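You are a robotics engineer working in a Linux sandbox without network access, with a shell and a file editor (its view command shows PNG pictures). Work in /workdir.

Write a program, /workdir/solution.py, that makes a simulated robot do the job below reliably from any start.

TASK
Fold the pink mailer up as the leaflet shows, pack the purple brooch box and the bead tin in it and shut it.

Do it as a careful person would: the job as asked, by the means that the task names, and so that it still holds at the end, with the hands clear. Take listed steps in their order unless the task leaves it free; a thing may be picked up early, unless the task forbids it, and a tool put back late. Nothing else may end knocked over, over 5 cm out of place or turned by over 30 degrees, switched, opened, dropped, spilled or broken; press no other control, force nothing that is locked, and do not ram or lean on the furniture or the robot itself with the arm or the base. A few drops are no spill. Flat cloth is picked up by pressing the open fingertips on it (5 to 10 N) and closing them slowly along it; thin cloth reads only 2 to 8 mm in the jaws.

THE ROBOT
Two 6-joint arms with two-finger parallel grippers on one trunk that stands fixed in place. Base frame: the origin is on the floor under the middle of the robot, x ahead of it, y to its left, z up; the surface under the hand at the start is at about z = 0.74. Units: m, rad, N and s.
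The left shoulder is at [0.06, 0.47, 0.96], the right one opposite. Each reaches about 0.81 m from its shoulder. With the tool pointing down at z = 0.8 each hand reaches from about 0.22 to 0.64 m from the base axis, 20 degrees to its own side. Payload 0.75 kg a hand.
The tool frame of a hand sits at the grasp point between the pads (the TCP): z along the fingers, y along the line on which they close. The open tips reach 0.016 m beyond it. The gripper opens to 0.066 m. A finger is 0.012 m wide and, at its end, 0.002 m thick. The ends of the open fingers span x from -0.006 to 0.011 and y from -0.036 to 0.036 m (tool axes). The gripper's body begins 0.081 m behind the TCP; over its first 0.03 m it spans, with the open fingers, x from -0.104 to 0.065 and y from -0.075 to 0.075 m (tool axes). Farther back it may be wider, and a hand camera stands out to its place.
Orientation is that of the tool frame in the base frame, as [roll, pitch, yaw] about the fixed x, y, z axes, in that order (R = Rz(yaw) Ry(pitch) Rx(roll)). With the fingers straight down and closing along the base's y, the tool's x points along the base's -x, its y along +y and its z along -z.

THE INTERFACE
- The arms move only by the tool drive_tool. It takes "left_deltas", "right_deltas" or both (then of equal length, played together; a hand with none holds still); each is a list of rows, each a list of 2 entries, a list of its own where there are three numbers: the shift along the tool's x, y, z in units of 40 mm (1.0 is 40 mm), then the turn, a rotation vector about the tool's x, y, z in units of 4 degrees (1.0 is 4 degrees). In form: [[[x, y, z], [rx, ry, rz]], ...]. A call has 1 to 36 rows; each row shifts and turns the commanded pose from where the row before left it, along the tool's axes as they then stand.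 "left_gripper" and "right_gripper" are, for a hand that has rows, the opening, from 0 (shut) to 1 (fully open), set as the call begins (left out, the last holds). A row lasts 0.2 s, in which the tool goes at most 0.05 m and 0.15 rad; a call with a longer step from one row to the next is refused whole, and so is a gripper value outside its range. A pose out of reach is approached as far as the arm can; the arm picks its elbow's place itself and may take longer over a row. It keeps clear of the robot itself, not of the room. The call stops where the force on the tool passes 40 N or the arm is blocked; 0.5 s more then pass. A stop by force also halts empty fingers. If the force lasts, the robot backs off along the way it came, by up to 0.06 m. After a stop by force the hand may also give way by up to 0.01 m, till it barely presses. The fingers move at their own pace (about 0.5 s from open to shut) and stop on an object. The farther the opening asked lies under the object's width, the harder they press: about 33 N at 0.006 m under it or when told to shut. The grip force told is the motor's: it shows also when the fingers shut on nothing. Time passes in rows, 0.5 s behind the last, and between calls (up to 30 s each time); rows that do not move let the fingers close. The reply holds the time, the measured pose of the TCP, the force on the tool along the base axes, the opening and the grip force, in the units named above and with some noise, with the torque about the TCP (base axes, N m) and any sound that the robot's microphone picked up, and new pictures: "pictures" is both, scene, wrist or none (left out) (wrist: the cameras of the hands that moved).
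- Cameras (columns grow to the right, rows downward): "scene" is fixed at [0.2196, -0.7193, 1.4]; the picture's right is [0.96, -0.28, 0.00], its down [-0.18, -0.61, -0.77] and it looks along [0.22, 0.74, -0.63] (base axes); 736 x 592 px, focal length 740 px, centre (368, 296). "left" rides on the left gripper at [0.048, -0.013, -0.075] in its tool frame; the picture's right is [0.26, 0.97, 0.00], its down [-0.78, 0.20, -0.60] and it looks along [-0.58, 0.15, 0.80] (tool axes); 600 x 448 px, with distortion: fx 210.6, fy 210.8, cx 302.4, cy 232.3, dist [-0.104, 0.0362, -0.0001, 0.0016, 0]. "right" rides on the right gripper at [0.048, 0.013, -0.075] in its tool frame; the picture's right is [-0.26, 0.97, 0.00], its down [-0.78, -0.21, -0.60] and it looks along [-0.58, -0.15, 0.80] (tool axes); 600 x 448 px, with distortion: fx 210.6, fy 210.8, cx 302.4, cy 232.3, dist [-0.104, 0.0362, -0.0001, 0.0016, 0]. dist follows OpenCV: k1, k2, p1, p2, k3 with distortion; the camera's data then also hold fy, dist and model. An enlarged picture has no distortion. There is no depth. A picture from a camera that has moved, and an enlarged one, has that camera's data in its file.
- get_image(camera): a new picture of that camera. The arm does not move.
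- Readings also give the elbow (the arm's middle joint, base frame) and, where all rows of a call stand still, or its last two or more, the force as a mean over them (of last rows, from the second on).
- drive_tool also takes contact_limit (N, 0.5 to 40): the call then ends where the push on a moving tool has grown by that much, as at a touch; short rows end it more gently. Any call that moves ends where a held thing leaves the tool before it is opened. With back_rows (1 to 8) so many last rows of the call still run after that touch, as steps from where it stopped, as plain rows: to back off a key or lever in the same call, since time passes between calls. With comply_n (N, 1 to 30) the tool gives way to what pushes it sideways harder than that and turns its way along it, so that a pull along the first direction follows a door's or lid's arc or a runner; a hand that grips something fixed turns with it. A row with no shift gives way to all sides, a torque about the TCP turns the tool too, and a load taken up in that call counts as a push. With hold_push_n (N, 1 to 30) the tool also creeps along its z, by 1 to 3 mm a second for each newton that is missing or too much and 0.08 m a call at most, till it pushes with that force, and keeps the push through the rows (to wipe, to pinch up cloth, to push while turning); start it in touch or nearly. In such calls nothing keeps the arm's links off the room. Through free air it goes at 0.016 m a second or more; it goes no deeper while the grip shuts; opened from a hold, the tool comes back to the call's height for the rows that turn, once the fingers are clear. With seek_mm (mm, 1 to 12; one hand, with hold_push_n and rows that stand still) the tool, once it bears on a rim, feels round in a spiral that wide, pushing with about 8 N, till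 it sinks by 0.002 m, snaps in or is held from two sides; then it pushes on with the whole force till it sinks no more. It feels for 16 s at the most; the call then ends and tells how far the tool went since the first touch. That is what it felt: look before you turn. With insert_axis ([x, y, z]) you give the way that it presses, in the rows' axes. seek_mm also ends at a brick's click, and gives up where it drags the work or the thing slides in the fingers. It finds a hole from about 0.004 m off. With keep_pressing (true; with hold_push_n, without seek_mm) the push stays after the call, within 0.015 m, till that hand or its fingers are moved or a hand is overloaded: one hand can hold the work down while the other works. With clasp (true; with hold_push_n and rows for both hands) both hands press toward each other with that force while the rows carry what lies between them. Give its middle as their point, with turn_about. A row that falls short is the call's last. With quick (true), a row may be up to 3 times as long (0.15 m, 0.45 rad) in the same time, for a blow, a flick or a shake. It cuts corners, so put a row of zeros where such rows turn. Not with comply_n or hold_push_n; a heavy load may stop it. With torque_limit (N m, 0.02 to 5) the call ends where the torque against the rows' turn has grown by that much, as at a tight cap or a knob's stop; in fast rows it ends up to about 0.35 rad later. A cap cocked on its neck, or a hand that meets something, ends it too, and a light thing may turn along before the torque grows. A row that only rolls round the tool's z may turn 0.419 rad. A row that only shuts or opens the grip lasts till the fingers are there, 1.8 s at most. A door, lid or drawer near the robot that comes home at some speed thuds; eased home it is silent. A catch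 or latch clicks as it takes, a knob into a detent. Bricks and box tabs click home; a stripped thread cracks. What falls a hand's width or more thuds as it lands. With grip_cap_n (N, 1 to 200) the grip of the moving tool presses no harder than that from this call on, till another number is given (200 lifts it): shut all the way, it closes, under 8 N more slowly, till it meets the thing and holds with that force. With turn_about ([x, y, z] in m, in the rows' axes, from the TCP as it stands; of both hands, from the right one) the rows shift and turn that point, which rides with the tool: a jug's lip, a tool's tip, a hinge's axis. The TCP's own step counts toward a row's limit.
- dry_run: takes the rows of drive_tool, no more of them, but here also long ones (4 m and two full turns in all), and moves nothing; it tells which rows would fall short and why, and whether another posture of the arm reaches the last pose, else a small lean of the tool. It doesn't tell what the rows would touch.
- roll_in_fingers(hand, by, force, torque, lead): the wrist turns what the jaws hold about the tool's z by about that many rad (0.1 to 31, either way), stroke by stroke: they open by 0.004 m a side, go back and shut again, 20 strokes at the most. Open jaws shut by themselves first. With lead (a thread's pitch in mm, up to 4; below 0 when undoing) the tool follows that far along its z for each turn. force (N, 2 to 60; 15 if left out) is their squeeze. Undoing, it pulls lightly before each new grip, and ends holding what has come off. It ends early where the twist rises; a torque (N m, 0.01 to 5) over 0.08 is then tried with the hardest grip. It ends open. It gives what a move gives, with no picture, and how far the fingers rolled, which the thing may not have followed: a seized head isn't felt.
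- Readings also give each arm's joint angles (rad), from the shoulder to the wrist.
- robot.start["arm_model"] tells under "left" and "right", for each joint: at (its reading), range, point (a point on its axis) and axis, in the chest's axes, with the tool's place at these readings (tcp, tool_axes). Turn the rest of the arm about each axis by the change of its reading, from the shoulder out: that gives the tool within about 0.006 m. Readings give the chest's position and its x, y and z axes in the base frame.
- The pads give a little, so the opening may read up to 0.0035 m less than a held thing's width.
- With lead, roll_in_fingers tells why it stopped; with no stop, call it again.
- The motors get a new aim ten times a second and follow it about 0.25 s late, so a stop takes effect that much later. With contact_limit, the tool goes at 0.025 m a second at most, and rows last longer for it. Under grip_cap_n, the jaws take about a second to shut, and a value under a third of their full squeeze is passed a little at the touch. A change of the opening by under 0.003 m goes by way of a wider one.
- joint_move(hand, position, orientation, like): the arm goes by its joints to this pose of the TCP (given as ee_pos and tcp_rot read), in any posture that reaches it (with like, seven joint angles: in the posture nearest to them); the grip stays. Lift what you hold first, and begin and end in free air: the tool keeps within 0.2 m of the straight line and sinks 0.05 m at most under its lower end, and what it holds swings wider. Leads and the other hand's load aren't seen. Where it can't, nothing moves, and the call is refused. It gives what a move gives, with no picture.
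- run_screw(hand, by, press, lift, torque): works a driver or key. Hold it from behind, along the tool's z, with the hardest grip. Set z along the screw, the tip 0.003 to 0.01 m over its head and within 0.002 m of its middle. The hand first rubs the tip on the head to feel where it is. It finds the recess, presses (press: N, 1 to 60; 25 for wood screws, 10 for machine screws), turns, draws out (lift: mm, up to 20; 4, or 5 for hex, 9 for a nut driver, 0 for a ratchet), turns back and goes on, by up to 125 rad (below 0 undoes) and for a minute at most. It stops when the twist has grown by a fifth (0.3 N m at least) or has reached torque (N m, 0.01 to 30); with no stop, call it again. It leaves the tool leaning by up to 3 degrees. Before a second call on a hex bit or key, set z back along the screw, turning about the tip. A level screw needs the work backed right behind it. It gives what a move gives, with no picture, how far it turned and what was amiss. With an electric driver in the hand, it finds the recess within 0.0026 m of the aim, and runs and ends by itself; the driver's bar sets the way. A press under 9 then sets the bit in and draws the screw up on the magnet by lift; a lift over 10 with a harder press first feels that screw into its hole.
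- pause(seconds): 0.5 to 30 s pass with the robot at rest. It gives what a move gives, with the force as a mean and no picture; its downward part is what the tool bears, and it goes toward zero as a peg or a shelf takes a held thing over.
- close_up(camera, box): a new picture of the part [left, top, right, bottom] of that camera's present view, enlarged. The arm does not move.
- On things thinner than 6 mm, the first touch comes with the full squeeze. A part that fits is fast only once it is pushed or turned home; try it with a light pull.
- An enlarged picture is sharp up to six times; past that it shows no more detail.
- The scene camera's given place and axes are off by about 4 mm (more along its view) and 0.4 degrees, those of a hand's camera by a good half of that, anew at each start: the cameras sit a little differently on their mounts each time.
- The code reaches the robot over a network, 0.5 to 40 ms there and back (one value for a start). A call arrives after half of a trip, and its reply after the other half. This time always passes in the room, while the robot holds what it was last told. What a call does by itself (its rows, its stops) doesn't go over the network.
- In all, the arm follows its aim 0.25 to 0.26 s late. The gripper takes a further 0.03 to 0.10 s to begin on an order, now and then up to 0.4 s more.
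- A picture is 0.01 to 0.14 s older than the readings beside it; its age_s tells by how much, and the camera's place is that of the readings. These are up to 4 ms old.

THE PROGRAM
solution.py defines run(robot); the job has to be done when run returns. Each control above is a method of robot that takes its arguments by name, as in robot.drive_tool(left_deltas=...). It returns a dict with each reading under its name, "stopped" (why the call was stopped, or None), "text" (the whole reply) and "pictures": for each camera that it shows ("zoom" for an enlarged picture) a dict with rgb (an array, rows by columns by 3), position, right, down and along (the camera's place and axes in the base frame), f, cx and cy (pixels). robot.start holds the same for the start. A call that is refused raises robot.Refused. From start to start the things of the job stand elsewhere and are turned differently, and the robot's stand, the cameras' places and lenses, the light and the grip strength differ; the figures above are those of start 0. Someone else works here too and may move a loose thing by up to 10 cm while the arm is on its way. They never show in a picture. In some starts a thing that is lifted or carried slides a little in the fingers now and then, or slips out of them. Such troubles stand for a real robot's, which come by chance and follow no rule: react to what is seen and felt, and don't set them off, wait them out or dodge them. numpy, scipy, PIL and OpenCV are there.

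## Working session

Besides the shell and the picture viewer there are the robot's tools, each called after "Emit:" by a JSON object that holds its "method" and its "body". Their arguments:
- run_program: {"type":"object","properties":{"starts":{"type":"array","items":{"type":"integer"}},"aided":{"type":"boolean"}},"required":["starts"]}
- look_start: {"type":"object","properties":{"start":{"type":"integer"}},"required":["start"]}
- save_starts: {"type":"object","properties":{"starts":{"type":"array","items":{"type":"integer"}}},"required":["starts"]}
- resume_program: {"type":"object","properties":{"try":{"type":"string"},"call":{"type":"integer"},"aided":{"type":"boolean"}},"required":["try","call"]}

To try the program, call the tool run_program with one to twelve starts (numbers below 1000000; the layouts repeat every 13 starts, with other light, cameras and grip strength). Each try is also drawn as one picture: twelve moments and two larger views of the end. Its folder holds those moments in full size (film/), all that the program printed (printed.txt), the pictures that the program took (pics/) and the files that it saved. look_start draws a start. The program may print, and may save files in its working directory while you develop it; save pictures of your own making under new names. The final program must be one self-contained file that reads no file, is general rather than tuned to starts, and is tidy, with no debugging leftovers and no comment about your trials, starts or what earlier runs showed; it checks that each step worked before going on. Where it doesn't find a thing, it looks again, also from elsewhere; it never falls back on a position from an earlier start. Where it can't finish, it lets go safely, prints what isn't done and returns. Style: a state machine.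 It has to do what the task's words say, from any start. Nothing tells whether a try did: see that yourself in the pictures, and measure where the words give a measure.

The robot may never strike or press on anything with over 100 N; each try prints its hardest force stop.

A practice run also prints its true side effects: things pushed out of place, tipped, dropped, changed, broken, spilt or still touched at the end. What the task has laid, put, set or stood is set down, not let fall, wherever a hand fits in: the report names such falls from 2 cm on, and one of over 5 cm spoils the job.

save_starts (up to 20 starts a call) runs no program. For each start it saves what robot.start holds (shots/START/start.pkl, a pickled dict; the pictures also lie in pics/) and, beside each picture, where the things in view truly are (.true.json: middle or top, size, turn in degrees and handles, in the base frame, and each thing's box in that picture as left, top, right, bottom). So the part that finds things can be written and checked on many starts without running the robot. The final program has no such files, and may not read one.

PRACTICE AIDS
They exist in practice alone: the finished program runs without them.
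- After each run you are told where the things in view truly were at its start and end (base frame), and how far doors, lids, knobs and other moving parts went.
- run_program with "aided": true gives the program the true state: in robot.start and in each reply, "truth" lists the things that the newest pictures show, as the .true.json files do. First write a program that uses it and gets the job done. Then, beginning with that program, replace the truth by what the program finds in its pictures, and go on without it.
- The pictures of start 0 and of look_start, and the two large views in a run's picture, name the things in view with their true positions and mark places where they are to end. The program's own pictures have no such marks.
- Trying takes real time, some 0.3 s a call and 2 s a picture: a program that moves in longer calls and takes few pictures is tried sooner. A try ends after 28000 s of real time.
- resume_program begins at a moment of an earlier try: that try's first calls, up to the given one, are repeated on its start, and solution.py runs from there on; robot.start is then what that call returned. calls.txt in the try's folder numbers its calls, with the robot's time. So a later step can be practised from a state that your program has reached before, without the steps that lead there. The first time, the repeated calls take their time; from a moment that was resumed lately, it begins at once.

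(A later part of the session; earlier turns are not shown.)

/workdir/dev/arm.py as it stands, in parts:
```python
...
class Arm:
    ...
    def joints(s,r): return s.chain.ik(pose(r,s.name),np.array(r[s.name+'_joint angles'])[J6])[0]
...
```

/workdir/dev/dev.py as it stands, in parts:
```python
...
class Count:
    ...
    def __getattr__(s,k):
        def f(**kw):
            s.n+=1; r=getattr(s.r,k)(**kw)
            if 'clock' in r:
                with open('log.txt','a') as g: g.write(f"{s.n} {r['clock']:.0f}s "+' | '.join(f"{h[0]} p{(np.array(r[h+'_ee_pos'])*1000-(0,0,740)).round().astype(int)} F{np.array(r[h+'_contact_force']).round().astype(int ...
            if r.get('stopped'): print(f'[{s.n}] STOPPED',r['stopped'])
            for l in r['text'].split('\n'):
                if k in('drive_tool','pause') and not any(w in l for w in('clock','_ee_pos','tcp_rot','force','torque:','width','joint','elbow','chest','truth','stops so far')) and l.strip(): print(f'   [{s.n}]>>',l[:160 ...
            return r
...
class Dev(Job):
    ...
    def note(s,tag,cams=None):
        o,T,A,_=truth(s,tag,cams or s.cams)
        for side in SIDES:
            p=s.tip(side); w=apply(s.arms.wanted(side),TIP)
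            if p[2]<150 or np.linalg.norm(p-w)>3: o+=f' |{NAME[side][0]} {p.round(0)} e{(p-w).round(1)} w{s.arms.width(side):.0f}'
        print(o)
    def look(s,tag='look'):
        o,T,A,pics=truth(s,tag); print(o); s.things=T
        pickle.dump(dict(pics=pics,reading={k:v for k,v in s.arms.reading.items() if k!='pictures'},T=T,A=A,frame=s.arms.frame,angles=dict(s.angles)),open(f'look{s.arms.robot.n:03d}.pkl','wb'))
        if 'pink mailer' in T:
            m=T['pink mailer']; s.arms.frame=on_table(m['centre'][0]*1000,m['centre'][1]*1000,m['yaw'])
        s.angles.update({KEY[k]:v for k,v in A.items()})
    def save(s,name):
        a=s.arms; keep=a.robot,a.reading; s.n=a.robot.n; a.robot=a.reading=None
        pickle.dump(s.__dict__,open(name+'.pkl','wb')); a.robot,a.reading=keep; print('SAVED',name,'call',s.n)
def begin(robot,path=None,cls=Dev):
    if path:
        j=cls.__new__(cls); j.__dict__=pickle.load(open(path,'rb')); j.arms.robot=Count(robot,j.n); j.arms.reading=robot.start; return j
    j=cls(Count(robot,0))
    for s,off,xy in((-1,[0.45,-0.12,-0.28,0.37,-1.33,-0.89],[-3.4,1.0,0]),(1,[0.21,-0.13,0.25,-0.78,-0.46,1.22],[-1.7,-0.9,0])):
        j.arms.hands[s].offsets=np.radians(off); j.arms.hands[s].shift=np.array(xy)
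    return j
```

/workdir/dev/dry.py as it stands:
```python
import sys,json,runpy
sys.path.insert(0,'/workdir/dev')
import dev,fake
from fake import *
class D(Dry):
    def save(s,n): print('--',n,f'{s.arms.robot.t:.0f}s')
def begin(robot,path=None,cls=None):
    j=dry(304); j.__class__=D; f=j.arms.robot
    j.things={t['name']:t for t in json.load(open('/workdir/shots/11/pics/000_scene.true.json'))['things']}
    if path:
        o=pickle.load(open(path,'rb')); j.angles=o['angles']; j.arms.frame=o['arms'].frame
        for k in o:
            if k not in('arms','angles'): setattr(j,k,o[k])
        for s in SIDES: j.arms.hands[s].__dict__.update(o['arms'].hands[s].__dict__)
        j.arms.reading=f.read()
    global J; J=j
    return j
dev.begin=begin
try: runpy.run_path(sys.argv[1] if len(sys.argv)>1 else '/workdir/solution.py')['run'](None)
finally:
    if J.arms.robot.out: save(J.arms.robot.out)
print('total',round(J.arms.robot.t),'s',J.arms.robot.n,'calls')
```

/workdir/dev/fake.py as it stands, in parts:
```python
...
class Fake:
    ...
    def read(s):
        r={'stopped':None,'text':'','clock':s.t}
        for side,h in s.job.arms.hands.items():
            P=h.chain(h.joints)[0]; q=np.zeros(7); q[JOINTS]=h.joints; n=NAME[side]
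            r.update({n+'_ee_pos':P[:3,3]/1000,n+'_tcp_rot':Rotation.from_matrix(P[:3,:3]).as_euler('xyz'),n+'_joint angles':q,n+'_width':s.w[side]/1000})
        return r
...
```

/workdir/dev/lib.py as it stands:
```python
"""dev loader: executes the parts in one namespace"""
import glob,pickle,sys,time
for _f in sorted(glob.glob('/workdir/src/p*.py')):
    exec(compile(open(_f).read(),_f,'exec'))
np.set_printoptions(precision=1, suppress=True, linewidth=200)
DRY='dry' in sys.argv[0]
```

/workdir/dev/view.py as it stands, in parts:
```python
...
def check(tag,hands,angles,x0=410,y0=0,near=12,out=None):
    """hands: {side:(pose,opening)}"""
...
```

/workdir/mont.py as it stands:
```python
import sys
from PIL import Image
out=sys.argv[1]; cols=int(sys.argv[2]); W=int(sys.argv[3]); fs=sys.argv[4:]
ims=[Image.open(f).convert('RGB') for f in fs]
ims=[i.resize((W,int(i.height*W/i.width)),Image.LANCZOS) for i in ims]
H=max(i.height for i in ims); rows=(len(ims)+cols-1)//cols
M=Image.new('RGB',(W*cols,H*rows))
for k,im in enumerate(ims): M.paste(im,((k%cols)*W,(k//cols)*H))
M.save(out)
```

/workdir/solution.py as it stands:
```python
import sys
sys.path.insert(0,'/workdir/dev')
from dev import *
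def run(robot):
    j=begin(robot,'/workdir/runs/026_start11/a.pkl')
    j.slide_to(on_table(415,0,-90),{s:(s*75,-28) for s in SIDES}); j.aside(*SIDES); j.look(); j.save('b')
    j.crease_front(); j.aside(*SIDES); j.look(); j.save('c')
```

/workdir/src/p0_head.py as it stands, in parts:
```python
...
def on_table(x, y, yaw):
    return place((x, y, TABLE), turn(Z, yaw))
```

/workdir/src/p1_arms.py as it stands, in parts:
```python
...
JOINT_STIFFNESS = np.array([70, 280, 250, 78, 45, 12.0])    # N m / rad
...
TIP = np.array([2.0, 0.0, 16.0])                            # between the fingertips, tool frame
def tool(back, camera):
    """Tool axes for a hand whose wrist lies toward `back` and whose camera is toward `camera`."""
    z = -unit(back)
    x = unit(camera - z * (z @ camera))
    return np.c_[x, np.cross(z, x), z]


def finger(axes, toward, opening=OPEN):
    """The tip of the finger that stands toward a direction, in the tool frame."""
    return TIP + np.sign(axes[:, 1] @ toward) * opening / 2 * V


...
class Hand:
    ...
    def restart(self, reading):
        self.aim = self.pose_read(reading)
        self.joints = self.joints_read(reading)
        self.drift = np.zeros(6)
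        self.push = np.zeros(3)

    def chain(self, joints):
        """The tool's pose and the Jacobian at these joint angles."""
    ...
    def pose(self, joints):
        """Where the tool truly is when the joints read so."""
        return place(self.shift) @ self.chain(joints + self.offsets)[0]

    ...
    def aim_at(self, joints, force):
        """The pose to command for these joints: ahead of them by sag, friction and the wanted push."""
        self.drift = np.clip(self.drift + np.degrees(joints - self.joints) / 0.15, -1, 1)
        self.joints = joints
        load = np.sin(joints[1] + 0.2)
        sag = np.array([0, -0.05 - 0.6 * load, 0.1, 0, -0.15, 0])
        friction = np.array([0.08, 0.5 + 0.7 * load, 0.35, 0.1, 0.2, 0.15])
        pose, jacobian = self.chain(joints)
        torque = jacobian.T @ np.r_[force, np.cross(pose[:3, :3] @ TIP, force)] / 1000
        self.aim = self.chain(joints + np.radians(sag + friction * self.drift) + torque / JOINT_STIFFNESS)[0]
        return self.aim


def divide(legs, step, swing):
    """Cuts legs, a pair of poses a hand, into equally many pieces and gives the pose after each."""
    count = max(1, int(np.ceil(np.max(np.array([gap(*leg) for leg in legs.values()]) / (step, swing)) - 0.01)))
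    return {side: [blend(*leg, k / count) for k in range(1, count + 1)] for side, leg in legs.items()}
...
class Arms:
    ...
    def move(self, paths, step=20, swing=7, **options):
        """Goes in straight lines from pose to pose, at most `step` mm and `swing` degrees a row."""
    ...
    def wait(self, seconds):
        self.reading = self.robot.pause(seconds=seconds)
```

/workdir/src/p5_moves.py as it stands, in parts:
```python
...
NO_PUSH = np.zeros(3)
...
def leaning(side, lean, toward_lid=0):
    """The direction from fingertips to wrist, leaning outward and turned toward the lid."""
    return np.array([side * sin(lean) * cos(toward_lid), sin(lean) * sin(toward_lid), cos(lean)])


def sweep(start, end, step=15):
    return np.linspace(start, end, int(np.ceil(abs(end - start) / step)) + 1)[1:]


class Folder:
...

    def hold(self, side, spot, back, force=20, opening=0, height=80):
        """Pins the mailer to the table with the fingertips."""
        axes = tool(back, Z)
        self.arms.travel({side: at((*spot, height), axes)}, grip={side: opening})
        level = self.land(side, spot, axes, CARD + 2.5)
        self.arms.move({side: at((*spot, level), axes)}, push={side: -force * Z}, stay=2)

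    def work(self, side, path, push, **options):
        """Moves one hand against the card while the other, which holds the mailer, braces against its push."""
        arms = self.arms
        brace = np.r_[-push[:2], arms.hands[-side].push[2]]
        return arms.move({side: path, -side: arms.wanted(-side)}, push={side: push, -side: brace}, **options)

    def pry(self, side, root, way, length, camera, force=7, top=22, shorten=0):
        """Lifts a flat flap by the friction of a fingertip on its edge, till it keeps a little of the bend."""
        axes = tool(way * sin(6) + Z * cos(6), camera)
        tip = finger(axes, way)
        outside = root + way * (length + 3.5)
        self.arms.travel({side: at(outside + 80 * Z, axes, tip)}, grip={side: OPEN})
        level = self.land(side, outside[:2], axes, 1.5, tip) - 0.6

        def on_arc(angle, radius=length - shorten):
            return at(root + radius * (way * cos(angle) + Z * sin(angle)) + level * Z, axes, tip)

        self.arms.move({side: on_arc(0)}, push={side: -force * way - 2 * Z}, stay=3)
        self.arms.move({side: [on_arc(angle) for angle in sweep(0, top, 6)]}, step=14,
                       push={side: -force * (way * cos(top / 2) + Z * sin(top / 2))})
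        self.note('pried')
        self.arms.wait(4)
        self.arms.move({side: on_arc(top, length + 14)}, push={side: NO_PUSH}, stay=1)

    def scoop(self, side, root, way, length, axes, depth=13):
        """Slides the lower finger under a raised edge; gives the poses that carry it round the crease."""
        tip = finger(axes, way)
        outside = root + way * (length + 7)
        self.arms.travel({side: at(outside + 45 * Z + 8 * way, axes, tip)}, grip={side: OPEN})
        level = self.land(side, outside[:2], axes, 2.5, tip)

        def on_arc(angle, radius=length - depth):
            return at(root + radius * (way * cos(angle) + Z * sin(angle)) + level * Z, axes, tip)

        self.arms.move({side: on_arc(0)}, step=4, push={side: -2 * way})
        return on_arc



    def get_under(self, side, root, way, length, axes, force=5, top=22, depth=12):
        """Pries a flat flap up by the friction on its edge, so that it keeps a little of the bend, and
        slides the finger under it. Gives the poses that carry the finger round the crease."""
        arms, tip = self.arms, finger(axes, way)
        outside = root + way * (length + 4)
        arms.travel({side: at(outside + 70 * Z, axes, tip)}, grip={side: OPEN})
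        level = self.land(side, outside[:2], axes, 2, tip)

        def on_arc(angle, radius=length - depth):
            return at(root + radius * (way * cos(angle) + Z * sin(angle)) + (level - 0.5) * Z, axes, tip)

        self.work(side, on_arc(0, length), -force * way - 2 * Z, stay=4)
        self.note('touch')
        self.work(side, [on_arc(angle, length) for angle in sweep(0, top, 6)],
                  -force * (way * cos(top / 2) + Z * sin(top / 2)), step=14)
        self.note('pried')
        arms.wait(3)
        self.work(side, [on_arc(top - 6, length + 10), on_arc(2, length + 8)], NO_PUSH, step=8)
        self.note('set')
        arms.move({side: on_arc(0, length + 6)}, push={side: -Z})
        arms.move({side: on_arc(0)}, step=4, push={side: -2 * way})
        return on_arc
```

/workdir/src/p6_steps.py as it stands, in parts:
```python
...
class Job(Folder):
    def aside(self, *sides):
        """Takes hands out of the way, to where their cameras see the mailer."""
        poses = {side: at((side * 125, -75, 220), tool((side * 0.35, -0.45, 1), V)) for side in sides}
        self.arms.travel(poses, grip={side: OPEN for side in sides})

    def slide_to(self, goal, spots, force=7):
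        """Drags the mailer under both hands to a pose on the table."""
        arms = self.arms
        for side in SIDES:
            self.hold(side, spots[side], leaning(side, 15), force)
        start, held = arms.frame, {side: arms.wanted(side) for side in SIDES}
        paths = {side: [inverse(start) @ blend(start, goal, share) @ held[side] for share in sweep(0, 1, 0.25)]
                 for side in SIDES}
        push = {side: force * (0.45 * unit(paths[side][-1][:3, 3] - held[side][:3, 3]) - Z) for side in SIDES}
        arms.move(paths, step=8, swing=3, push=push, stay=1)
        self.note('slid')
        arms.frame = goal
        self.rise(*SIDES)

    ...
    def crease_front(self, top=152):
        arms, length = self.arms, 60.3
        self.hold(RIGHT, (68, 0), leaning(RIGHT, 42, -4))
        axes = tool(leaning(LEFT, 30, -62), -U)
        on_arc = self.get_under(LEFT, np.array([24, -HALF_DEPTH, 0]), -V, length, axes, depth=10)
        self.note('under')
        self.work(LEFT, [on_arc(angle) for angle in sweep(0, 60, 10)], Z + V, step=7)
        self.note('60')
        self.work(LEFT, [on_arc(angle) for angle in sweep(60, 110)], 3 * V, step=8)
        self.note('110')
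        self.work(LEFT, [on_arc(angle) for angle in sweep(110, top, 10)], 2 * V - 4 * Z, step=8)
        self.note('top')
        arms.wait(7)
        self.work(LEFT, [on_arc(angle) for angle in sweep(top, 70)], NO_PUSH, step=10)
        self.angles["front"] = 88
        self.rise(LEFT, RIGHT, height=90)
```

View /workdir/v/a.png

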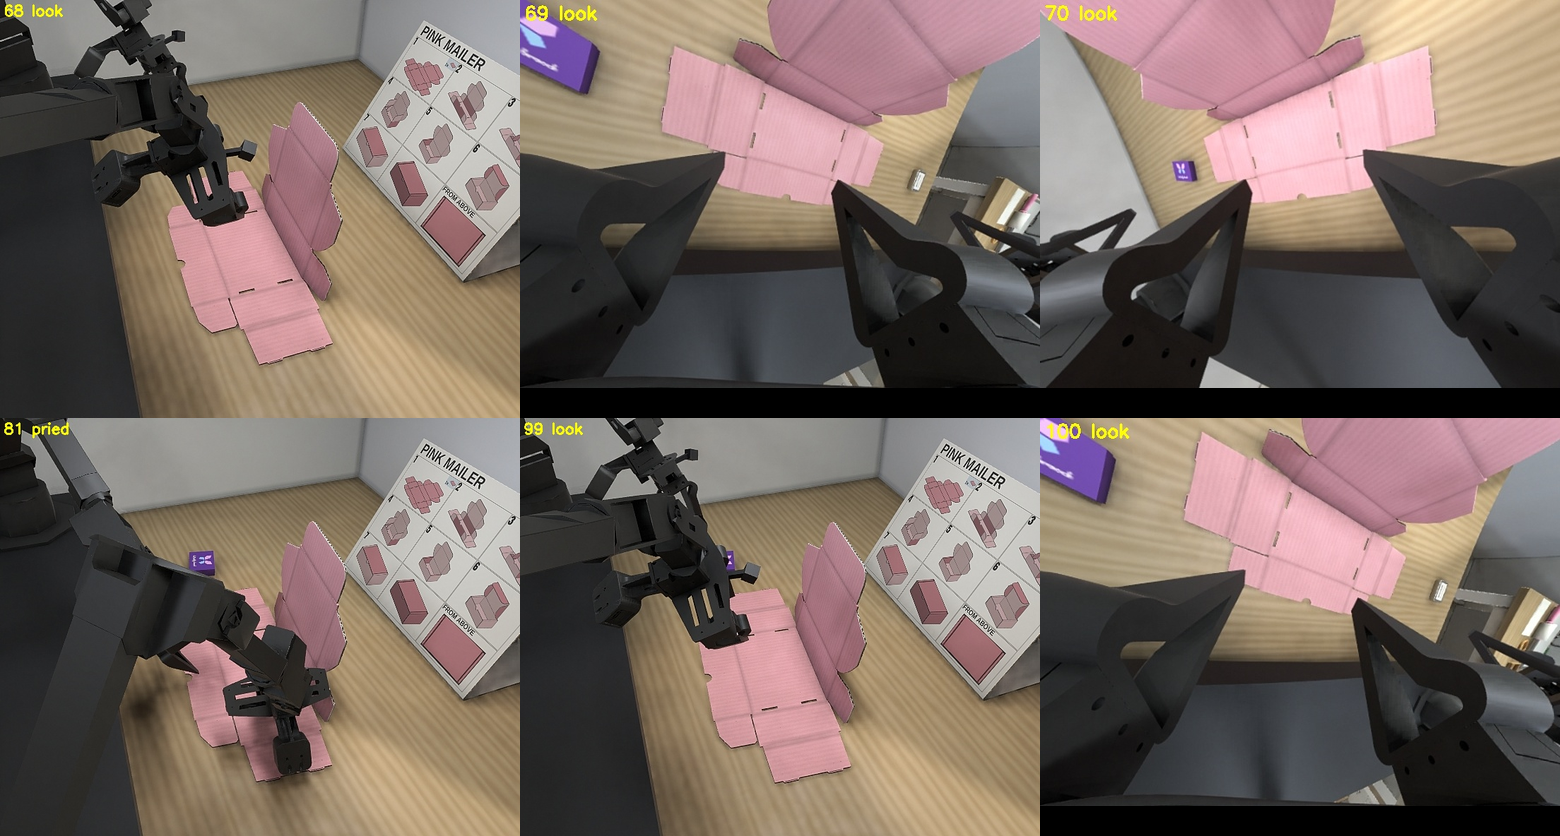

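```bash
cd /workdir; sed -n '7,10p' runs/029*/log.txt; sed -n '7,10p' runs/028*/log.txt; python3 - <<'E'
s=open('src/p6_steps.py').read()
s=s.replace('spots, force=7','force=4').replace('0.45 * unit','0.55 * unit').replace('self.hold(side, spots[side], leaning(side, 15), force)','self.hold(side, (side * 190, 0), leaning(side, 8, 20), force)').replace('step=8, swing=3','step=7, swing=2')
open('src/p6_steps.py','w').write(s)
s=open('dev/dev.py').read()
s=s.replace("""print(f'[{s.n}] STOPPED',r['stopped'])""","""print(f'[{s.n}] STOPPED',r['stopped'][:70]); raise SystemExit""")
open('dev/dev.py','w').write(s)
E
sed -i 's/,{s:(s\*75,-28) for s in SIDES}//' solution.py; python3 dev/dry.py | cut -c1-150 | head -3
```

```text
61 97s l p[267 65 16] F[-2 4 15] q[ 60 34 105 12 30 147] w0.0 | r p[ 279 -107 20] F[ 0 -2 15] q[ 54 30 112 23 28 119] w0.0
62 98s l p[267 65 16] F[-2 5 15] q[ 60 34 105 12 30 147] w0.0 | r p[ 279 -107 20] F[-5 -6 13] q[ 54 30 112 22 28 119] w0.0
63 99s l p[275 65 16] F[ 4 -4 1] q[ 59 34 104 12 31 144] w0.0 | r p[ 288 -103 20] F[ 4 6 -1] q[ 53 31 110 22 30 120] w0.0
66 100s l p[271 64 105] F[-1 -1 -7] q[ 60 23 102 9 44 149] w0.0 | r p[ 282 -106 106] F[ 0 -1 -7] q[ 54 19 110 16 42 128] w0.0
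61 97s l p[268 64 16] F[-3 6 12] q[ 60 34 105 12 30 147] w0.0 | r p[ 280 -107 20] F[-3 -6 13] q[ 54 30 112 21 28 120] w0.0
62 98s l p[268 64 16] F[-3 6 12] q[ 60 34 105 12 30 147] w0.0 | r p[ 280 -107 20] F[-2 -4 7] q[ 54 30 112 21 28 120] w0.0
63 102s l p[393 89 17] F[-10 6 8] q[ 45 41 89 16 41 125] w0.0 | r p[394 -82 20] F[-10 -9 6] q[ 45 41 89 17 40 123] w0.0
65 103s l p[387 86 106] F[ 0 0 -6] q[ 45 32 87 13 52 129] w0.0 | r p[386 -82 108] F[ 0 0 -7] q[ 46 31 88 14 51 127] w0.0
16s slide_to:19 Lcam/Lwing=2 Rcam/Rwing=-1
-- b 24s
35s crease_front:76>hold:45 Rrail/Rwing=2
```

Emit:
{"method": "resume_program", "body": {"try": "026_start11", "call": 54, "aided": true}}

```text
start 11: the program ran to its end; ended at 169 s after 55 calls; force stops 0; side effects: none; picture: runs/030_start11/film.png
truly, at the start (base frame, m): pink mailer middle [0.304, 0.0, 0.741], turned -88.0 degrees; purple brooch box middle [0.402, 0.331, 0.749], turned -103.0 degrees; pink mailer inside top [0.308, 0.001, 0.743], turned -88.0 degrees; bead tin middle [0.474, -0.226, 0.748], turned 56.0 degrees; pink mailer right outer wall middle [0.31, -0.128, 0.741], turned to 0.0 degrees (shut 90.0, open 0.0); pink mailer right wall top middle [0.311, -0.162, 0.741], turned to 0.0 degrees (shut 90.0, open 0.0); pink mailer right back ear middle [0.4, -0.118, 0.741], turned to 0.0 degrees (shut 90.0, open 0.0); pink mailer right inner wall middle [0.313, -0.196, 0.741], turned to 0.0 degrees (shut 90.0, open 0.0); pink mailer right front ear middle [0.219, -0.126, 0.741], turned to -0.0 degrees (shut 90.0, open 0.0); pink mailer left back ear middle [0.39, 0.126, 0.741], turned to 0.0 degrees (shut 90.0, open 0.0); pink mailer left inner wall middle [0.296, 0.196, 0.741],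 turned to 0.0 degrees (shut 90.0, open 0.0); pink mailer left wall top middle [0.297, 0.163, 0.741], turned to 0.0 degrees (shut 90.0, open 0.0); pink mailer back wall middle [0.397, 0.004, 0.741], turned to -0.0 degrees (shut 90.0, open 0.0); pink mailer left outer wall middle [0.299, 0.129, 0.741], turned to 0.0 degrees (shut 90.0, open 0.0); pink mailer right lid wing middle [0.493, -0.101, 0.741], turned to 0.0 degrees (shut 90.0, open 0.0); pink mailer front wall middle [0.213, -0.004, 0.741], turned to 0.0 degrees (shut 90.0, open 0.0)
truly, at the end (base frame, m): pink mailer middle [0.4, -0.006, 0.741], turned -92.0 degrees; purple brooch box middle [0.402, 0.331, 0.749], turned -103.0 degrees; pink mailer inside top [0.404, -0.006, 0.743], turned -92.0 degrees; bead tin middle [0.397, -0.424, 0.748], turned 0.0 degrees; pink mailer right lid wing middle [0.479, -0.118, 0.862], turned to 0.1 degrees (shut 90.0, open 0.0); pink mailer left lid wing middle [0.484, 0.101, 0.862], turned to 2.8 degrees (shut 90.0, open 0.0); pink mailer tuck flap middle [0.496, -0.009, 0.946], turned to -1.3 degrees (shut 90.0, open 0.0); pink mailer left front ear middle [0.312, 0.119, 0.742], turned to 1.0 degrees (shut 90.0, open 0.0); pink mailer right front ear middle [0.306, -0.126, 0.742], turned to 0.0 degrees (shut 90.0, open 0.0); pink mailer lid middle [0.482, -0.008, 0.861], turned to 1.8 degrees (shut 90.0, open 0.0); pink mailer right outer wall middle [0.397, -0.135, 0.742], turned to 0.0 degrees (shut 90.0, open 0.0); pink mailer right wall top middle [0.396, -0.169, 0.742], turned to -0.1 degrees (shut 90.0, open 0.0); pink mailer left outer wall middle [0.403, 0.123, 0.742], turned to 0.0 degrees (shut 90.0, open 0.0); pink mailer left wall top middle [0.404,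 0.157, 0.742], turned to -0.1 degrees (shut 90.0, open 0.0); pink mailer right inner wall middle [0.395, -0.202, 0.742], turned to 0.1 degrees (shut 90.0, open 0.0); pink mailer right back ear middle [0.47, -0.13, 0.769], turned to -12.5 degrees (shut 90.0, open 0.0)
truly, parts that move: pink mailer right outer wall turns from 90 (shut) to 0 (open) degrees: 0 at the start, 0 to 0.1 on the way, 0 at the end; pink mailer right wall top turns from 90 (shut) to 0 (open) degrees: 0 at the start, -0.1 to 0 on the way, -0.1 at the end; pink mailer right back ear turns from 90 (shut) to 0 (open) degrees: 0 at the start, -12.6 to 0 on the way, -12.5 at the end; pink mailer right inner wall turns from 90 (shut) to 0 (open) degrees: 0 at the start, -0.1 to 0.1 on the way, 0.1 at the end; pink mailer right front ear turns from 90 (shut) to 0 (open) degrees: -0 at the start, -0 to -0 on the way, 0 at the end; pink mailer left back ear turns from 90 (shut) to 0 (open) degrees: 0 at the start, -12.6 to 0 on the way, -12.5 at the end; pink mailer left inner wall turns from 90 (shut) to 0 (open) degrees: 0 at the start, 0 to 0.4 on the way, 0.1 at the end; pink mailer left wall top turns from 90 (shut) to 0 (open) degrees: 0 at the start, -0.1 to 0.5 on the way, -0.1 at the end
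[65 103s] slid: M=392,-3,-88 bw=80 l=2 lbe=-12 llw=3 rbe=-13 |l [-200.  131.    5.] e[ 2.3 -2.9  0.9] w0 |r [175. 102.   4.] e[-1.7  1.1 -0.1] w0
[70 112s] look: M=392,-3,-88 bw=80 l=2 lbe=-12 llw=3
SAVED b call 70
[81 133s] touch: M=392,-3,-88 bw=80 l=2 lbe=-12 rbe=-13 |l [ 26. -96.  17.] e[ 1.6 -3.3  1. ] w66 |r [68. -1.  6.] e[-0.2 -1.2 -0.1] w0
[84 134s] pried: M=393,-3,-89 bw=80 l=2 rbe=-13 |l [ 16. -67.  39.] e[-8.4 21.2  0.4] w66 |r [68. -1.  6.] e[-0.2 -1.4  0. ] w0
[88 139s] set: M=392,-3,-89 bw=80 l=2 lbe=-12 rbe=-13 |l [  24. -100.   17.] e[-0.5  0.2 -1.9] w66 |r [68. -2.  6.] e[-0.5 -2.1  0. ] w0
[92 141s] under: M=398,-5,-90 bw=79 l=2 lbe=-12 rbe=-13 |l [ 29. -91.  17.] e[ 5.3 -8.9  1.1] w66 |r [70.  1.  6.] e[1.7 0.9 0.2] w0
[95 144s] 60: M=401,-5,-91 bw=79 l=2 lbe=-12 llw=3 rbe=-12 |l [ 24. -53.  63.] e[-0.2  3.9  3.3] w66 |r [70.  2.  6.] e[ 2.3  2.  -0. ] w0
[98 146s] 110: M=401,-5,-91 bw=79 l=2 lbe=-12 llw=3 rbe=-12 |l [18. -3. 62.] e[-6.  11.5 -1.7] w66 |r [70.  2.  6.] e[2.3 1.7 0. ] w0
[101 148s] top: M=401,-5,-91 bw=79 l=2 lbe=-12 llw=3 rbe=-12 |l [17. 18. 31.] e[-7.2  5.9 -8.7] w66 |r [70.  2.  6.] e[ 2.3  1.8 -0.1] w0
[109 169s] look: M=400,-6,-92 bw=79 l=2 llw=3 rbe=-12
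SAVED c call 109
```

```bash
cd /workdir; python3 mont.py v/a.png 3 520 runs/030_start11/s{081,084,092}.jpg; python3 - <<'E'
s=open('src/p5_moves.py').read()
s=s[:s.index('\n    def get_under')]
a=s.index("        self.arms.move({side: on_arc(0)}, push={side: -force * way - 2 * Z}, stay=3)"); b=s.index("    def scoop")
s=s[:a]+'''        self.work(side, on_arc(0), -force * way - 2 * Z, stay=3)
        self.note('touch')
        self.work(side, [on_arc(angle) for angle in sweep(0, top, 6)],
                  -force * (way * cos(top / 2) + Z * sin(top / 2)), step=14)
        self.note('pried')
        self.arms.wait(4)
        self.work(side, on_arc(top, length + 14), NO_PUSH, stay=1)

'''+s[b:]
open('src/p5_moves.py','w').write(s)
s=open('src/p6_steps.py').read()
a=s.index('        self.hold(RIGHT, (68, 0)');b=s.index("        self.note('under')")
s=s[:a]+'''        root = np.array([-25, -HALF_DEPTH, 0])
        self.hold(RIGHT, (30, 0), leaning(RIGHT, 42, -4))
        self.pry(LEFT, root, -V, length, -U)
        self.note('set')
        on_arc = self.scoop(LEFT, root, -V, length, tool(leaning(LEFT, 33, -62), -U), depth=10)
'''+s[b:]
open('src/p6_steps.py','w').write(s)
E
cat > solution.py <<'E'
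import sys
sys.path.insert(0,'/workdir/dev')
from dev import *
def run(robot):
    j=begin(robot,'/workdir/runs/030_start11/b.pkl')
    j.slide_to(on_table(420,0,-90)); j.aside(*SIDES); j.look(); j.save('b')
    j.crease_front(); j.aside(*SIDES); j.look(); j.save('c')
E
python3 dev/dry.py | cut -c1-150 
```

```text
-- b 34s
44s crease_front:77>hold:45 Rrail/Rwing=7
45s crease_front:77>hold:45 Rrail/Rwing=6 Rrail/lid=7
46s crease_front:77>hold:46 Rrail/Rwing=6
52s crease_front:78>pry:60 hands=13
53s crease_front:78>pry:65 Rrail/Rwing=6 hands=13
54s crease_front:78>pry:67 Rrail/Rwing=6 hands=19
59s crease_front:78>pry:71 Rrail/Rwing=6
67s crease_front:82>work:52 Rrail/Rwing=6
69s crease_front:84>work:52 Rrail/Rwing=6
71s crease_front:86>work:52 Rrail/Rwing=6
81s crease_front:89>work:52 Rrail/Rwing=6
-- c 91s
total 91 s 35 calls
```

View /workdir/v/a.png

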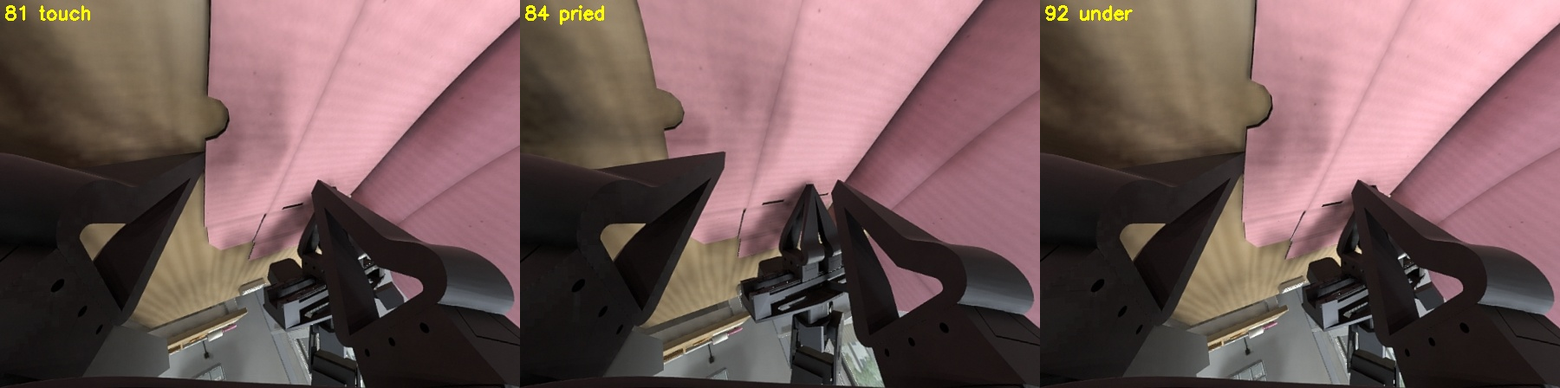

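Emit:
{"method": "resume_program", "body": {"try": "030_start11", "call": 70, "aided": true}}

```text
start 11: the program ran to its end; ended at 206 s after 57 calls; force stops 0; side effects: none; picture: runs/031_start11/film.png
truly, at the start (base frame, m): pink mailer middle [0.304, 0.0, 0.741], turned -88.0 degrees; purple brooch box middle [0.402, 0.331, 0.749], turned -103.0 degrees; pink mailer inside top [0.308, 0.001, 0.743], turned -88.0 degrees; bead tin middle [0.474, -0.226, 0.748], turned 56.0 degrees; pink mailer right outer wall middle [0.31, -0.128, 0.741], turned to 0.0 degrees (shut 90.0, open 0.0); pink mailer right wall top middle [0.311, -0.162, 0.741], turned to 0.0 degrees (shut 90.0, open 0.0); pink mailer right back ear middle [0.4, -0.118, 0.741], turned to 0.0 degrees (shut 90.0, open 0.0); pink mailer right inner wall middle [0.313, -0.196, 0.741], turned to 0.0 degrees (shut 90.0, open 0.0); pink mailer right front ear middle [0.219, -0.126, 0.741], turned to -0.0 degrees (shut 90.0, open 0.0); pink mailer left back ear middle [0.39, 0.126, 0.741], turned to 0.0 degrees (shut 90.0, open 0.0); pink mailer left inner wall middle [0.296, 0.196, 0.741], turned to 0.0 degrees (shut 90.0, open 0.0); pink mailer left wall top middle [0.297, 0.163, 0.741], turned to 0.0 degrees (shut 90.0, open 0.0); pink mailer back wall middle [0.397, 0.004, 0.741], turned to -0.0 degrees (shut 90.0, open 0.0); pink mailer left outer wall middle [0.299, 0.129, 0.741], turned to 0.0 degrees (shut 90.0, open 0.0); pink mailer right lid wing middle [0.493, -0.101, 0.741], turned to 0.0 degrees (shut 90.0, open 0.0); pink mailer front wall middle [0.213, -0.004, 0.741], turned to 0.0 degrees (shut 90.0, open 0.0)
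truly, at the end (base frame, m): pink mailer middle [0.434, -0.009, 0.741], turned -98.0 degrees; purple brooch box middle [0.402, 0.331, 0.749], turned -103.0 degrees; pink mailer inside top [0.438, -0.009, 0.743], turned -98.0 degrees; bead tin middle [0.397, -0.424, 0.748], turned 0.0 degrees; pink mailer right lid wing middle [0.504, -0.129, 0.861], turned to 0.1 degrees (shut 90.0, open 0.0); pink mailer right front ear middle [0.347, -0.12, 0.769], turned to 0.0 degrees (shut 90.0, open 0.0); pink mailer left front ear middle [0.382, 0.122, 0.769], turned to 0.8 degrees (shut 90.0, open 0.0); pink mailer tuck flap middle [0.537, -0.023, 0.945], turned to -1.2 degrees (shut 90.0, open 0.0); pink mailer left lid wing middle [0.535, 0.088, 0.861], turned to 2.8 degrees (shut 90.0, open 0.0); pink mailer front wall middle [0.364, 0.001, 0.77], turned to 72.3 degrees (shut 90.0, open 0.0); pink mailer lid middle [0.52, -0.021, 0.86], turned to 1.9 degrees (shut 90.0, open 0.0); pink mailer right outer wall middle [0.416, -0.136, 0.742], turned to 0.0 degrees (shut 90.0, open 0.0); pink mailer right wall top middle [0.411, -0.17, 0.742], turned to -0.1 degrees (shut 90.0, open 0.0); pink mailer right inner wall middle [0.406, -0.203, 0.742], turned to 0.1 degrees (shut 90.0, open 0.0); pink mailer right back ear middle [0.49, -0.139, 0.769], turned to -12.5 degrees (shut 90.0, open 0.0); pink mailer left outer wall middle [0.452, 0.119, 0.742], turned to 0.0 degrees (shut 90.0, open 0.0)
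truly, parts that move: pink mailer right outer wall turns from 90 (shut) to 0 (open) degrees: 0 at the start, 0 to 0.1 on the way, 0 at the end; pink mailer right wall top turns from 90 (shut) to 0 (open) degrees: 0 at the start, -0.1 to 0 on the way, -0.1 at the end; pink mailer right back ear turns from 90 (shut) to 0 (open) degrees: 0 at the start, -12.6 to 0 on the way, -12.5 at the end; pink mailer right inner wall turns from 90 (shut) to 0 (open) degrees: 0 at the start, -0.1 to 0.1 on the way, 0.1 at the end; pink mailer right front ear turns from 90 (shut) to 0 (open) degrees: -0 at the start, -0 to -0 on the way, 0 at the end; pink mailer left back ear turns from 90 (shut) to 0 (open) degrees: 0 at the start, -12.6 to 0 on the way, -12.5 at the end; pink mailer left inner wall turns from 90 (shut) to 0 (open) degrees: 0 at the start, 0 to 0.4 on the way, 0.1 at the end; pink mailer left wall top turns from 90 (shut) to 0 (open) degrees: 0 at the start, -0.1 to 0.5 on the way, -0.1 at the end
[81 137s] slid: M=419,0,-90 bw=79 l=2 lbe=-12 llw=3 rbe=-13 |l [-189.   36.    5.] e[2.7 1.1 0.4] w0 |r [186.  23.   4.] e[-1.5  1.4 -0.3] w0
[86 146s] look: M=419,0,-90 bw=80 l=2 lbe=-12 llw=3
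SAVED b call 86
[97 166s] touch: M=418,0,-90 bw=79 l=2 rbe=-12 |l [-24. -92.   4.] e[ 1.3 -2.8  0.9] w66 |r [30. -0.  6.] e[-0.1 -0.4 -0.2] w0
[100 167s] pried: M=419,0,-90 bw=79 fw=16 l=2 rbe=-12 |l [-24. -90.  19.] e[ 0.6 -5.  -6.5] w66 |r [30. -1.  6.] e[ 0.1 -1.   0.1] w0
[104 173s] set: M=419,0,-90 bw=79 fw=3 l=2 rbe=-12 |l [-23. -96.  32.] e[2.  1.7 1.5] w66 |r [31. -2.  6.] e[ 0.9 -1.6  0.1] w0
[110 178s] under: M=420,-1,-90 bw=79 fw=4 l=2 rbe=-12 |l [-20. -93.  19.] e[  4.7 -10.    0.2] w66 |r [31. -1.  6.] e[ 1.4 -0.6 -0.2] w0
[113 181s] 60: M=426,-3,-92 tilt1 bw=79 fw=47 l=2 rbe=-12 |l [-21. -69.  61.] e[  4.3 -10.7  -1.7] w66 |r [33.  3.  7.] e[3.3 3.4 0.7] w0
[116 184s] 110: M=427,-3,-93 bw=79 fw=99 l=2 lbe=-12 llw=3 rbe=-12 |l [-20. -20.  68.] e[ 5.  -4.3  1.8] w66 |r [34.  3.  6.] e[ 4.   3.5 -0.1] w0
[119 185s] top: M=434,-8,-97 bw=78 fw=123 l=2 lbe=-12 llw=3 rbe=-12 |l [-14.   5.  56.] e[10.6 -6.3 13.5] w66 |r [38.  7.  6.] e[ 8.1  7.3 -0.3] w0
[127 206s] look: M=434,-9,-98 bw=77 fw=72 l=2 llw=3 rbe=-12
SAVED c call 127
```

```bash
cd /workdir; python3 - <<'E'
s=open('src/p1_arms.py').read()
a=s.index('        self.drift = np.clip(');b=s.index('        return self.aim\n')
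s=s[:a]+'''        pose, jacobian = self.chain(joints)
        bend = jacobian.T @ np.r_[force, np.cross(pose[:3, :3] @ TIP, force)] / 1000 / JOINT_STIFFNESS
        self.drift = np.clip(self.drift + np.degrees(joints + bend - self.joints - self.bend) / 0.15, -1, 1)
        self.joints, self.bend = joints, bend
        load = np.sin(joints[1] + 0.2)
        sag = np.array([0, -0.05 - 0.6 * load, 0.1, 0, -0.15, 0])
        friction = np.array([0.08, 0.5 + 0.7 * load, 0.35, 0.1, 0.2, 0.15])
        self.aim = self.chain(joints + bend + np.radians(sag + friction * self.drift))[0]
'''+s[b:]
s=s.replace("        self.drift = np.zeros(6)\n","        self.drift, self.bend = np.zeros(6), np.zeros(6)\n")
open('src/p1_arms.py','w').write(s)
s=open('dev/dev.py').read()
s=s.replace("def begin(","Hand.bend=np.zeros(6)\ndef begin(")
open('dev/dev.py','w').write(s)
s=open('src/p6_steps.py').read()
s=s.replace("self.pry(LEFT, root, -V, length, -U)","self.pry(LEFT, root, -V, length, -U, top=30)").replace("sweep(0, 60, 10)], Z + V,","sweep(0, 60, 10)], 2 * Z + 2 * V,").replace("3 * V, step=8","4.5 * V, step=8").replace("2 * V - 4 * Z, step=8","3 * V - 5 * Z, step=8")
open('src/p6_steps.py','w').write(s)
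s=open('src/p5_moves.py').read()
s=s.replace('force=20, opening','force=16, opening')
open('src/p5_moves.py','w').write(s)
E
cat > solution.py <<'E'
import sys
sys.path.insert(0,'/workdir/dev')
from dev import *
def run(robot):
    j=begin(robot,'/workdir/runs/031_start11/b.pkl')
    j.crease_front(); j.aside(*SIDES); j.look(); j.save('c')
E
python3 dev/dry.py | cut -c1-150 | tail -1
```

```text
total 58 s 24 calls
```

Emit:
{"method": "resume_program", "body": {"try": "031_start11", "call": 86, "aided": true}}

```text
start 11: the program ran to its end; ended at 206 s after 41 calls; force stops 0; side effects: none; picture: runs/032_start11/film.png
truly, at the start (base frame, m): pink mailer middle [0.304, 0.0, 0.741], turned -88.0 degrees; purple brooch box middle [0.402, 0.331, 0.749], turned -103.0 degrees; pink mailer inside top [0.308, 0.001, 0.743], turned -88.0 degrees; bead tin middle [0.474, -0.226, 0.748], turned 56.0 degrees; pink mailer right outer wall middle [0.31, -0.128, 0.741], turned to 0.0 degrees (shut 90.0, open 0.0); pink mailer right wall top middle [0.311, -0.162, 0.741], turned to 0.0 degrees (shut 90.0, open 0.0); pink mailer right back ear middle [0.4, -0.118, 0.741], turned to 0.0 degrees (shut 90.0, open 0.0); pink mailer right inner wall middle [0.313, -0.196, 0.741], turned to 0.0 degrees (shut 90.0, open 0.0); pink mailer right front ear middle [0.219, -0.126, 0.741], turned to -0.0 degrees (shut 90.0, open 0.0); pink mailer left back ear middle [0.39, 0.126, 0.741], turned to 0.0 degrees (shut 90.0, open 0.0); pink mailer left inner wall middle [0.296, 0.196, 0.741], turned to 0.0 degrees (shut 90.0, open 0.0); pink mailer left wall top middle [0.297, 0.163, 0.741], turned to 0.0 degrees (shut 90.0, open 0.0); pink mailer back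 wall middle [0.397, 0.004, 0.741], turned to -0.0 degrees (shut 90.0, open 0.0); pink mailer left outer wall middle [0.299, 0.129, 0.741], turned to 0.0 degrees (shut 90.0, open 0.0); pink mailer right lid wing middle [0.493, -0.101, 0.741], turned to 0.0 degrees (shut 90.0, open 0.0); pink mailer front wall middle [0.213, -0.004, 0.741], turned to 0.0 degrees (shut 90.0, open 0.0)
truly, at the end (base frame, m): pink mailer middle [0.432, -0.007, 0.741], turned -99.0 degrees; purple brooch box middle [0.402, 0.331, 0.749], turned -103.0 degrees; pink mailer inside top [0.436, -0.008, 0.743], turned -99.0 degrees; bead tin middle [0.397, -0.424, 0.748], turned 0.0 degrees; pink mailer right front ear middle [0.344, -0.117, 0.77], turned to 0.3 degrees (shut 90.0, open 0.0); pink mailer right lid wing middle [0.507, -0.131, 0.859], turned to -0.0 degrees (shut 90.0, open 0.0); pink mailer left front ear middle [0.384, 0.125, 0.77], turned to 0.2 degrees (shut 90.0, open 0.0); pink mailer tuck flap middle [0.547, -0.026, 0.942], turned to -1.2 degrees (shut 90.0, open 0.0); pink mailer front wall middle [0.363, 0.004, 0.771], turned to 75.4 degrees (shut 90.0, open 0.0); pink mailer left lid wing middle [0.542, 0.086, 0.859], turned to 2.8 degrees (shut 90.0, open 0.0); pink mailer right outer wall middle [0.411, -0.135, 0.742], turned to 0.0 degrees (shut 90.0, open 0.0); pink mailer right wall top middle [0.405, -0.168, 0.742], turned to -0.1 degrees (shut 90.0, open 0.0); pink mailer lid middle [0.525, -0.023, 0.858], turned to 2.0 degrees (shut 90.0, open 0.0); pink mailer right inner wall middle [0.4, -0.201, 0.742], turned to 0.1 degrees (shut 90.0, open 0.0); pink mailer right back ear middle [0.487, -0.14, 0.768], turned to -12.5 degrees (shut 90.0, open 0.0);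 pink mailer left outer wall middle [0.453, 0.12, 0.742], turned to 0.0 degrees (shut 90.0, open 0.0)
truly, parts that move: pink mailer right outer wall turns from 90 (shut) to 0 (open) degrees: 0 at the start, 0 to 0.1 on the way, 0 at the end; pink mailer right wall top turns from 90 (shut) to 0 (open) degrees: 0 at the start, -0.1 to 0 on the way, -0.1 at the end; pink mailer right back ear turns from 90 (shut) to 0 (open) degrees: 0 at the start, -12.6 to 0 on the way, -12.5 at the end; pink mailer right inner wall turns from 90 (shut) to 0 (open) degrees: 0 at the start, 0 to 0.1 on the way, 0.1 at the end; pink mailer right front ear turns from 90 (shut) to 0 (open) degrees: -0 at the start, -0 to 0.3 on the way, 0.3 at the end; pink mailer left back ear turns from 90 (shut) to 0 (open) degrees: 0 at the start, -12.5 to 0 on the way, -12.5 at the end; pink mailer left inner wall turns from 90 (shut) to 0 (open) degrees: 0 at the start, 0 to 0.1 on the way, 0.1 at the end; pink mailer left wall top turns from 90 (shut) to 0 (open) degrees: 0 at the start, -0.1 to 0 on the way, -0.1 at the end
[97 166s] touch: M=419,0,-90 bw=79 l=2 rbe=-12 |l [-24. -90.   4.] e[ 1.1 -1.4  1. ] w66 |r [29.  0.  6.] e[-0.8  0.1 -0.3] w0
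[100 168s] pried: M=419,0,-90 bw=79 fw=25 l=2 rbe=-12 |l [-24. -86.  29.] e[ 1.2 -4.7 -4.5] w66 |r [29. -0.  6.] e[-0.8 -0.2 -0.1] w0
[104 173s] set: M=419,0,-90 bw=79 fw=10 l=2 rbe=-12 |l [-24. -91.  41.] e[1.1 1.7 1.3] w66 |r [29. -0.  6.] e[-0.8 -0.4 -0.2] w0
[110 178s] under: M=421,0,-90 bw=79 fw=12 l=2 rbe=-12 |l [-23. -87.  19.] e[ 1.6 -3.6  0.6] w66 |r [30.  1.  6.] e[ 0.   0.5 -0.2] w0
[113 181s] 60: M=420,0,-91 bw=79 fw=57 l=2 rbe=-12 |l [-24. -62.  60.] e[ 0.6 -4.  -2.8] w66 |r [30. -1.  7.] e[-0.3 -0.6  0.2] w0
[116 184s] 110: M=420,0,-91 bw=79 fw=112 l=2 lbe=-12 llw=3 rbe=-12 |l [-24. -17.  66.] e[ 1.  -1.6 -0.4] w66 |r [30. -1.  6.] e[ 0.2 -1.5 -0.2] w0
[119 185s] top: M=430,-7,-98 bw=74 fw=128 l=2 lbe=-12 llw=3 rbe=-12 |l [-17.  10.  60.] e[ 8.1 -1.9 17.2] w66 |r [36.  5.  6.] e[ 5.7  4.8 -0.4] w0
[127 206s] look: M=432,-7,-99 bw=73 fw=75 l=2 llw=3 rbe=-12
SAVED c call 127
```

```bash
cd /workdir; cut -c1-150 runs/032*/log.txt | head -22
```

```text
87 154s l p[339 135 230] F[ 3 -5 -1] q[ 54 1 111 -13 41 -113] w65.9 | r p[401 -45 106] F[-7 -7 3] q[42 32 94 51 35 63] w0.0
88 156s l p[339 135 230] F[ 4 -5 -1] q[ 54 1 111 -13 41 -113] w65.9 | r p[420 -40 91] F[-9 -7 4] q[40 36 92 59 34 88] w0.0
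89 157s l p[339 135 230] F[ 2 -6 -2] q[ 54 1 111 -13 41 -113] w65.9 | r p[421 -40 24] F[-7 -7 5] q[40 45 92 70 31 75] w0.0
90 158s l p[339 135 230] F[ 4 -4 -2] q[ 54 1 111 -13 41 -113] w65.9 | r p[423 -39 18] F[-2 -4 10] q[40 46 91 73 30 72] w0.0
91 159s l p[339 135 230] F[ 3 -5 -2] q[ 54 1 111 -13 41 -113] w65.9 | r p[423 -39 18] F[ 0 2 18] q[40 46 91 72 30 73] w0.0
92 162s l p[329 31 95] F[-6 12 0] q[ 61 39 74 -7 66 -25] w65.9 | r p[423 -39 18] F[ 0 3 18] q[40 46 91 72 30 73] w0.0
93 164s l p[330 29 25] F[1 0 4] q[ 61 47 76 -7 57 -24] w65.9 | r p[423 -39 18] F[ 0 3 18] q[40 46 91 72 30 73] w0.0
94 165s l p[329 31 17] F[ 4 -6 12] q[ 61 47 76 -7 56 -24] w65.9 | r p[423 -39 18] F[ 1 2 18] q[40 46 91 72 30 73] w0.0
95 166s l p[332 30 18] F[-11 6 -4] q[ 61 47 76 -7 56 -25] w65.9 | r p[421 -40 18] F[ 8 2 19] q[40 46 91 72 31 72] w0.0
98 168s l p[337 29 42] F[ -7 -2 -10] q[ 60 45 74 -7 60 -26] w65.9 | r p[421 -40 18] F[ 9 4 16] q[40 46 91 72 31 72] w0.0
101 172s l p[338 29 45] F[-6 -2 -7] q[ 60 45 74 -7 61 -26] w65.9 | r p[421 -40 18] F[10 3 18] q[40 46 91 72 31 72] w0.0
102 173s l p[331 30 55] F[ 8 -14 -5] q[ 61 43 76 -7 60 -25] w65.9 | r p[421 -40 18] F[5 3 7] q[40 46 92 72 30 72] w0.0
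105 175s l p[311 33 75] F[ 4 -11 -6] q[ 69 30 103 -48 31 14] w65.9 | r p[421 -40 18] F[4 4 7] q[40 46 92 72 30 72] w0.0
106 176s l p[319 34 36] F[-2 6 4] q[ 68 36 103 -54 27 22] w65.9 | r p[421 -40 18] F[4 4 6] q[40 46 92 72 30 72] w0.0
107 177s l p[319 34 31] F[-4 6 13] q[ 68 37 103 -56 27 23] w65.2 | r p[421 -40 18] F[4 3 6] q[40 46 92 72 30 72] w0.0
108 178s l p[332 33 31] F[-13 11 14] q[ 66 37 101 -54 27 19] w66.0 | r p[422 -40 18] F[3 3 7] q[40 46 92 72 30 72] w0.0
111 181s l p[356 34 70] F[ -1 -3 -13] q[ 63 33 98 -43 29 5] w66.0 | r p[421 -40 18] F[ 1 0 10] q[40 46 92 72 30 73] w0.0
114 184s l p[400 34 76] F[-9 7 2] q[ 58 36 92 -36 30 -6] w66.0 | r p[420 -41 18] F[ 5 3 13] q[40 46 92 72 31 73] w0.0
117 185s l p[427 27 69] F[-17 17 27] q[ 56 39 87 -34 29 -11] w65.6 | r p[426 -46 18] F[ 3 -7 15] q[39 46 92 72 31 72] w0.0
120 193s l p[428 27 69] F[-15 14 27] q[ 56 40 87 -34 29 -11] w65.6 | r p[427 -46 18] F[ 3 -5 16] q[39 46 92 72 31 72] w0.0
121 196s l p[368 33 79] F[ 5 -12 -7] q[ 62 33 96 -40 30 1] w66.1 | r p[427 -45 18] F[-3 -3 11] q[39 46 92 72 30 72] w0.0
122 197s l p[368 34 102] F[ 1 -1 -7] q[ 62 30 96 -37 33 -3] w66.1 | r p[423 -39 106] F[ 0 0 -7] q[40 35 92 58 35 90] w0.0
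```

```bash
cd /workdir; cat > dev/c6.py <<'E'
from view import *
axes=tool(leaning(LEFT,33,-62),-U); tip=finger(axes,-V)
for hold,lean,az in(((85,10),45,0),((85,12),45,-3),((80,10),48,0)):
  for a in (135,153):
    p=np.array([38,-61.5-50*cos(a),50*sin(a)+2])
    check(f'{hold} {a}',{LEFT:(at(p,axes,tip),66),RIGHT:(at((*hold,5),tool(leaning(RIGHT,lean,az),Z)),0)},{'back':84,'front':a},418,near=9)
E
python3 dev/c6.py | sed 's/reach=[0-9]*//g;s/maxx=[0-9]*//g'
```

```text
(85, 10) 135 | left q=[61, 47, 72, -30, 36, -13]  | finger/front=-1  | right q=[32, 44, 98, 78, 38, 57]  | finger/floor=-0 finger/Rfront ear=7 finger/Router=2 brk/table=3  | hands 54 finger/finger
(85, 10) 153 | left q=[60, 49, 70, -30, 35, -13]  | finger/front=-1  | right q=[32, 44, 98, 78, 38, 57]  | finger/floor=-0 finger/front=5 finger/Rfront ear=1 finger/Router=2 brk/table=3  | hands 42 brk/cam
(85, 12) 135 | left q=[61, 47, 72, -30, 36, -13]  | finger/front=-1  | right q=[33, 44, 100, 81, 36, 57]  | finger/floor=-1 finger/Rfront ear=6 finger/Router=2 brk/table=3  | hands 55 finger/finger
(85, 12) 153 | left q=[60, 49, 70, -30, 35, -13]  | finger/front=-1  | right q=[33, 44, 100, 81, 36, 57]  | finger/floor=-1 finger/front=6 finger/Rfront ear=0 finger/Router=2 brk/table=3  | hands 42 brk/cam
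(80, 10) 135 | left q=[61, 47, 72, -30, 36, -13]  | finger/front=-1  | right q=[32, 45, 98, 83, 40, 52]  | finger/floor=-0 finger/Rfront ear=6 finger/Router=3 root/Rfront ear=9 brk/Rinner=7 brk/table=-6  | hands 51 finger/finger
(80, 10) 153 | left q=[60, 49, 70, -30, 35, -13]  | finger/front=-1  | right q=[32, 45, 98, 83, 40, 52]  | finger/floor=-0 finger/front=4 finger/Rfront ear=-1 finger/Router=3 brk/Rinner=7 brk/table=-6  | hands 44 finger/finger
```

```bash
cd /workdir; python3 - <<'E'
s=open('src/p6_steps.py').read()
s=s.replace("np.array([-25, -HALF_DEPTH, 0])","np.array([36, -HALF_DEPTH, 0])").replace("(30, 0), leaning(RIGHT, 42, -4)","(86, 14), leaning(RIGHT, 42, 0)")
open('src/p6_steps.py','w').write(s)
E
python3 dev/dry.py | cut -c1-150 
```

```text
8s crease_front:77>hold:44 Rrail/Rwing=4
10s crease_front:77>hold:45 Rrail/Rwing=-1
48s crease_front:91>rise:33 Rrail/Rwing=-0
56s aside:8 Rroot/Rwing=6
-- c 57s
total 57 s 24 calls
```

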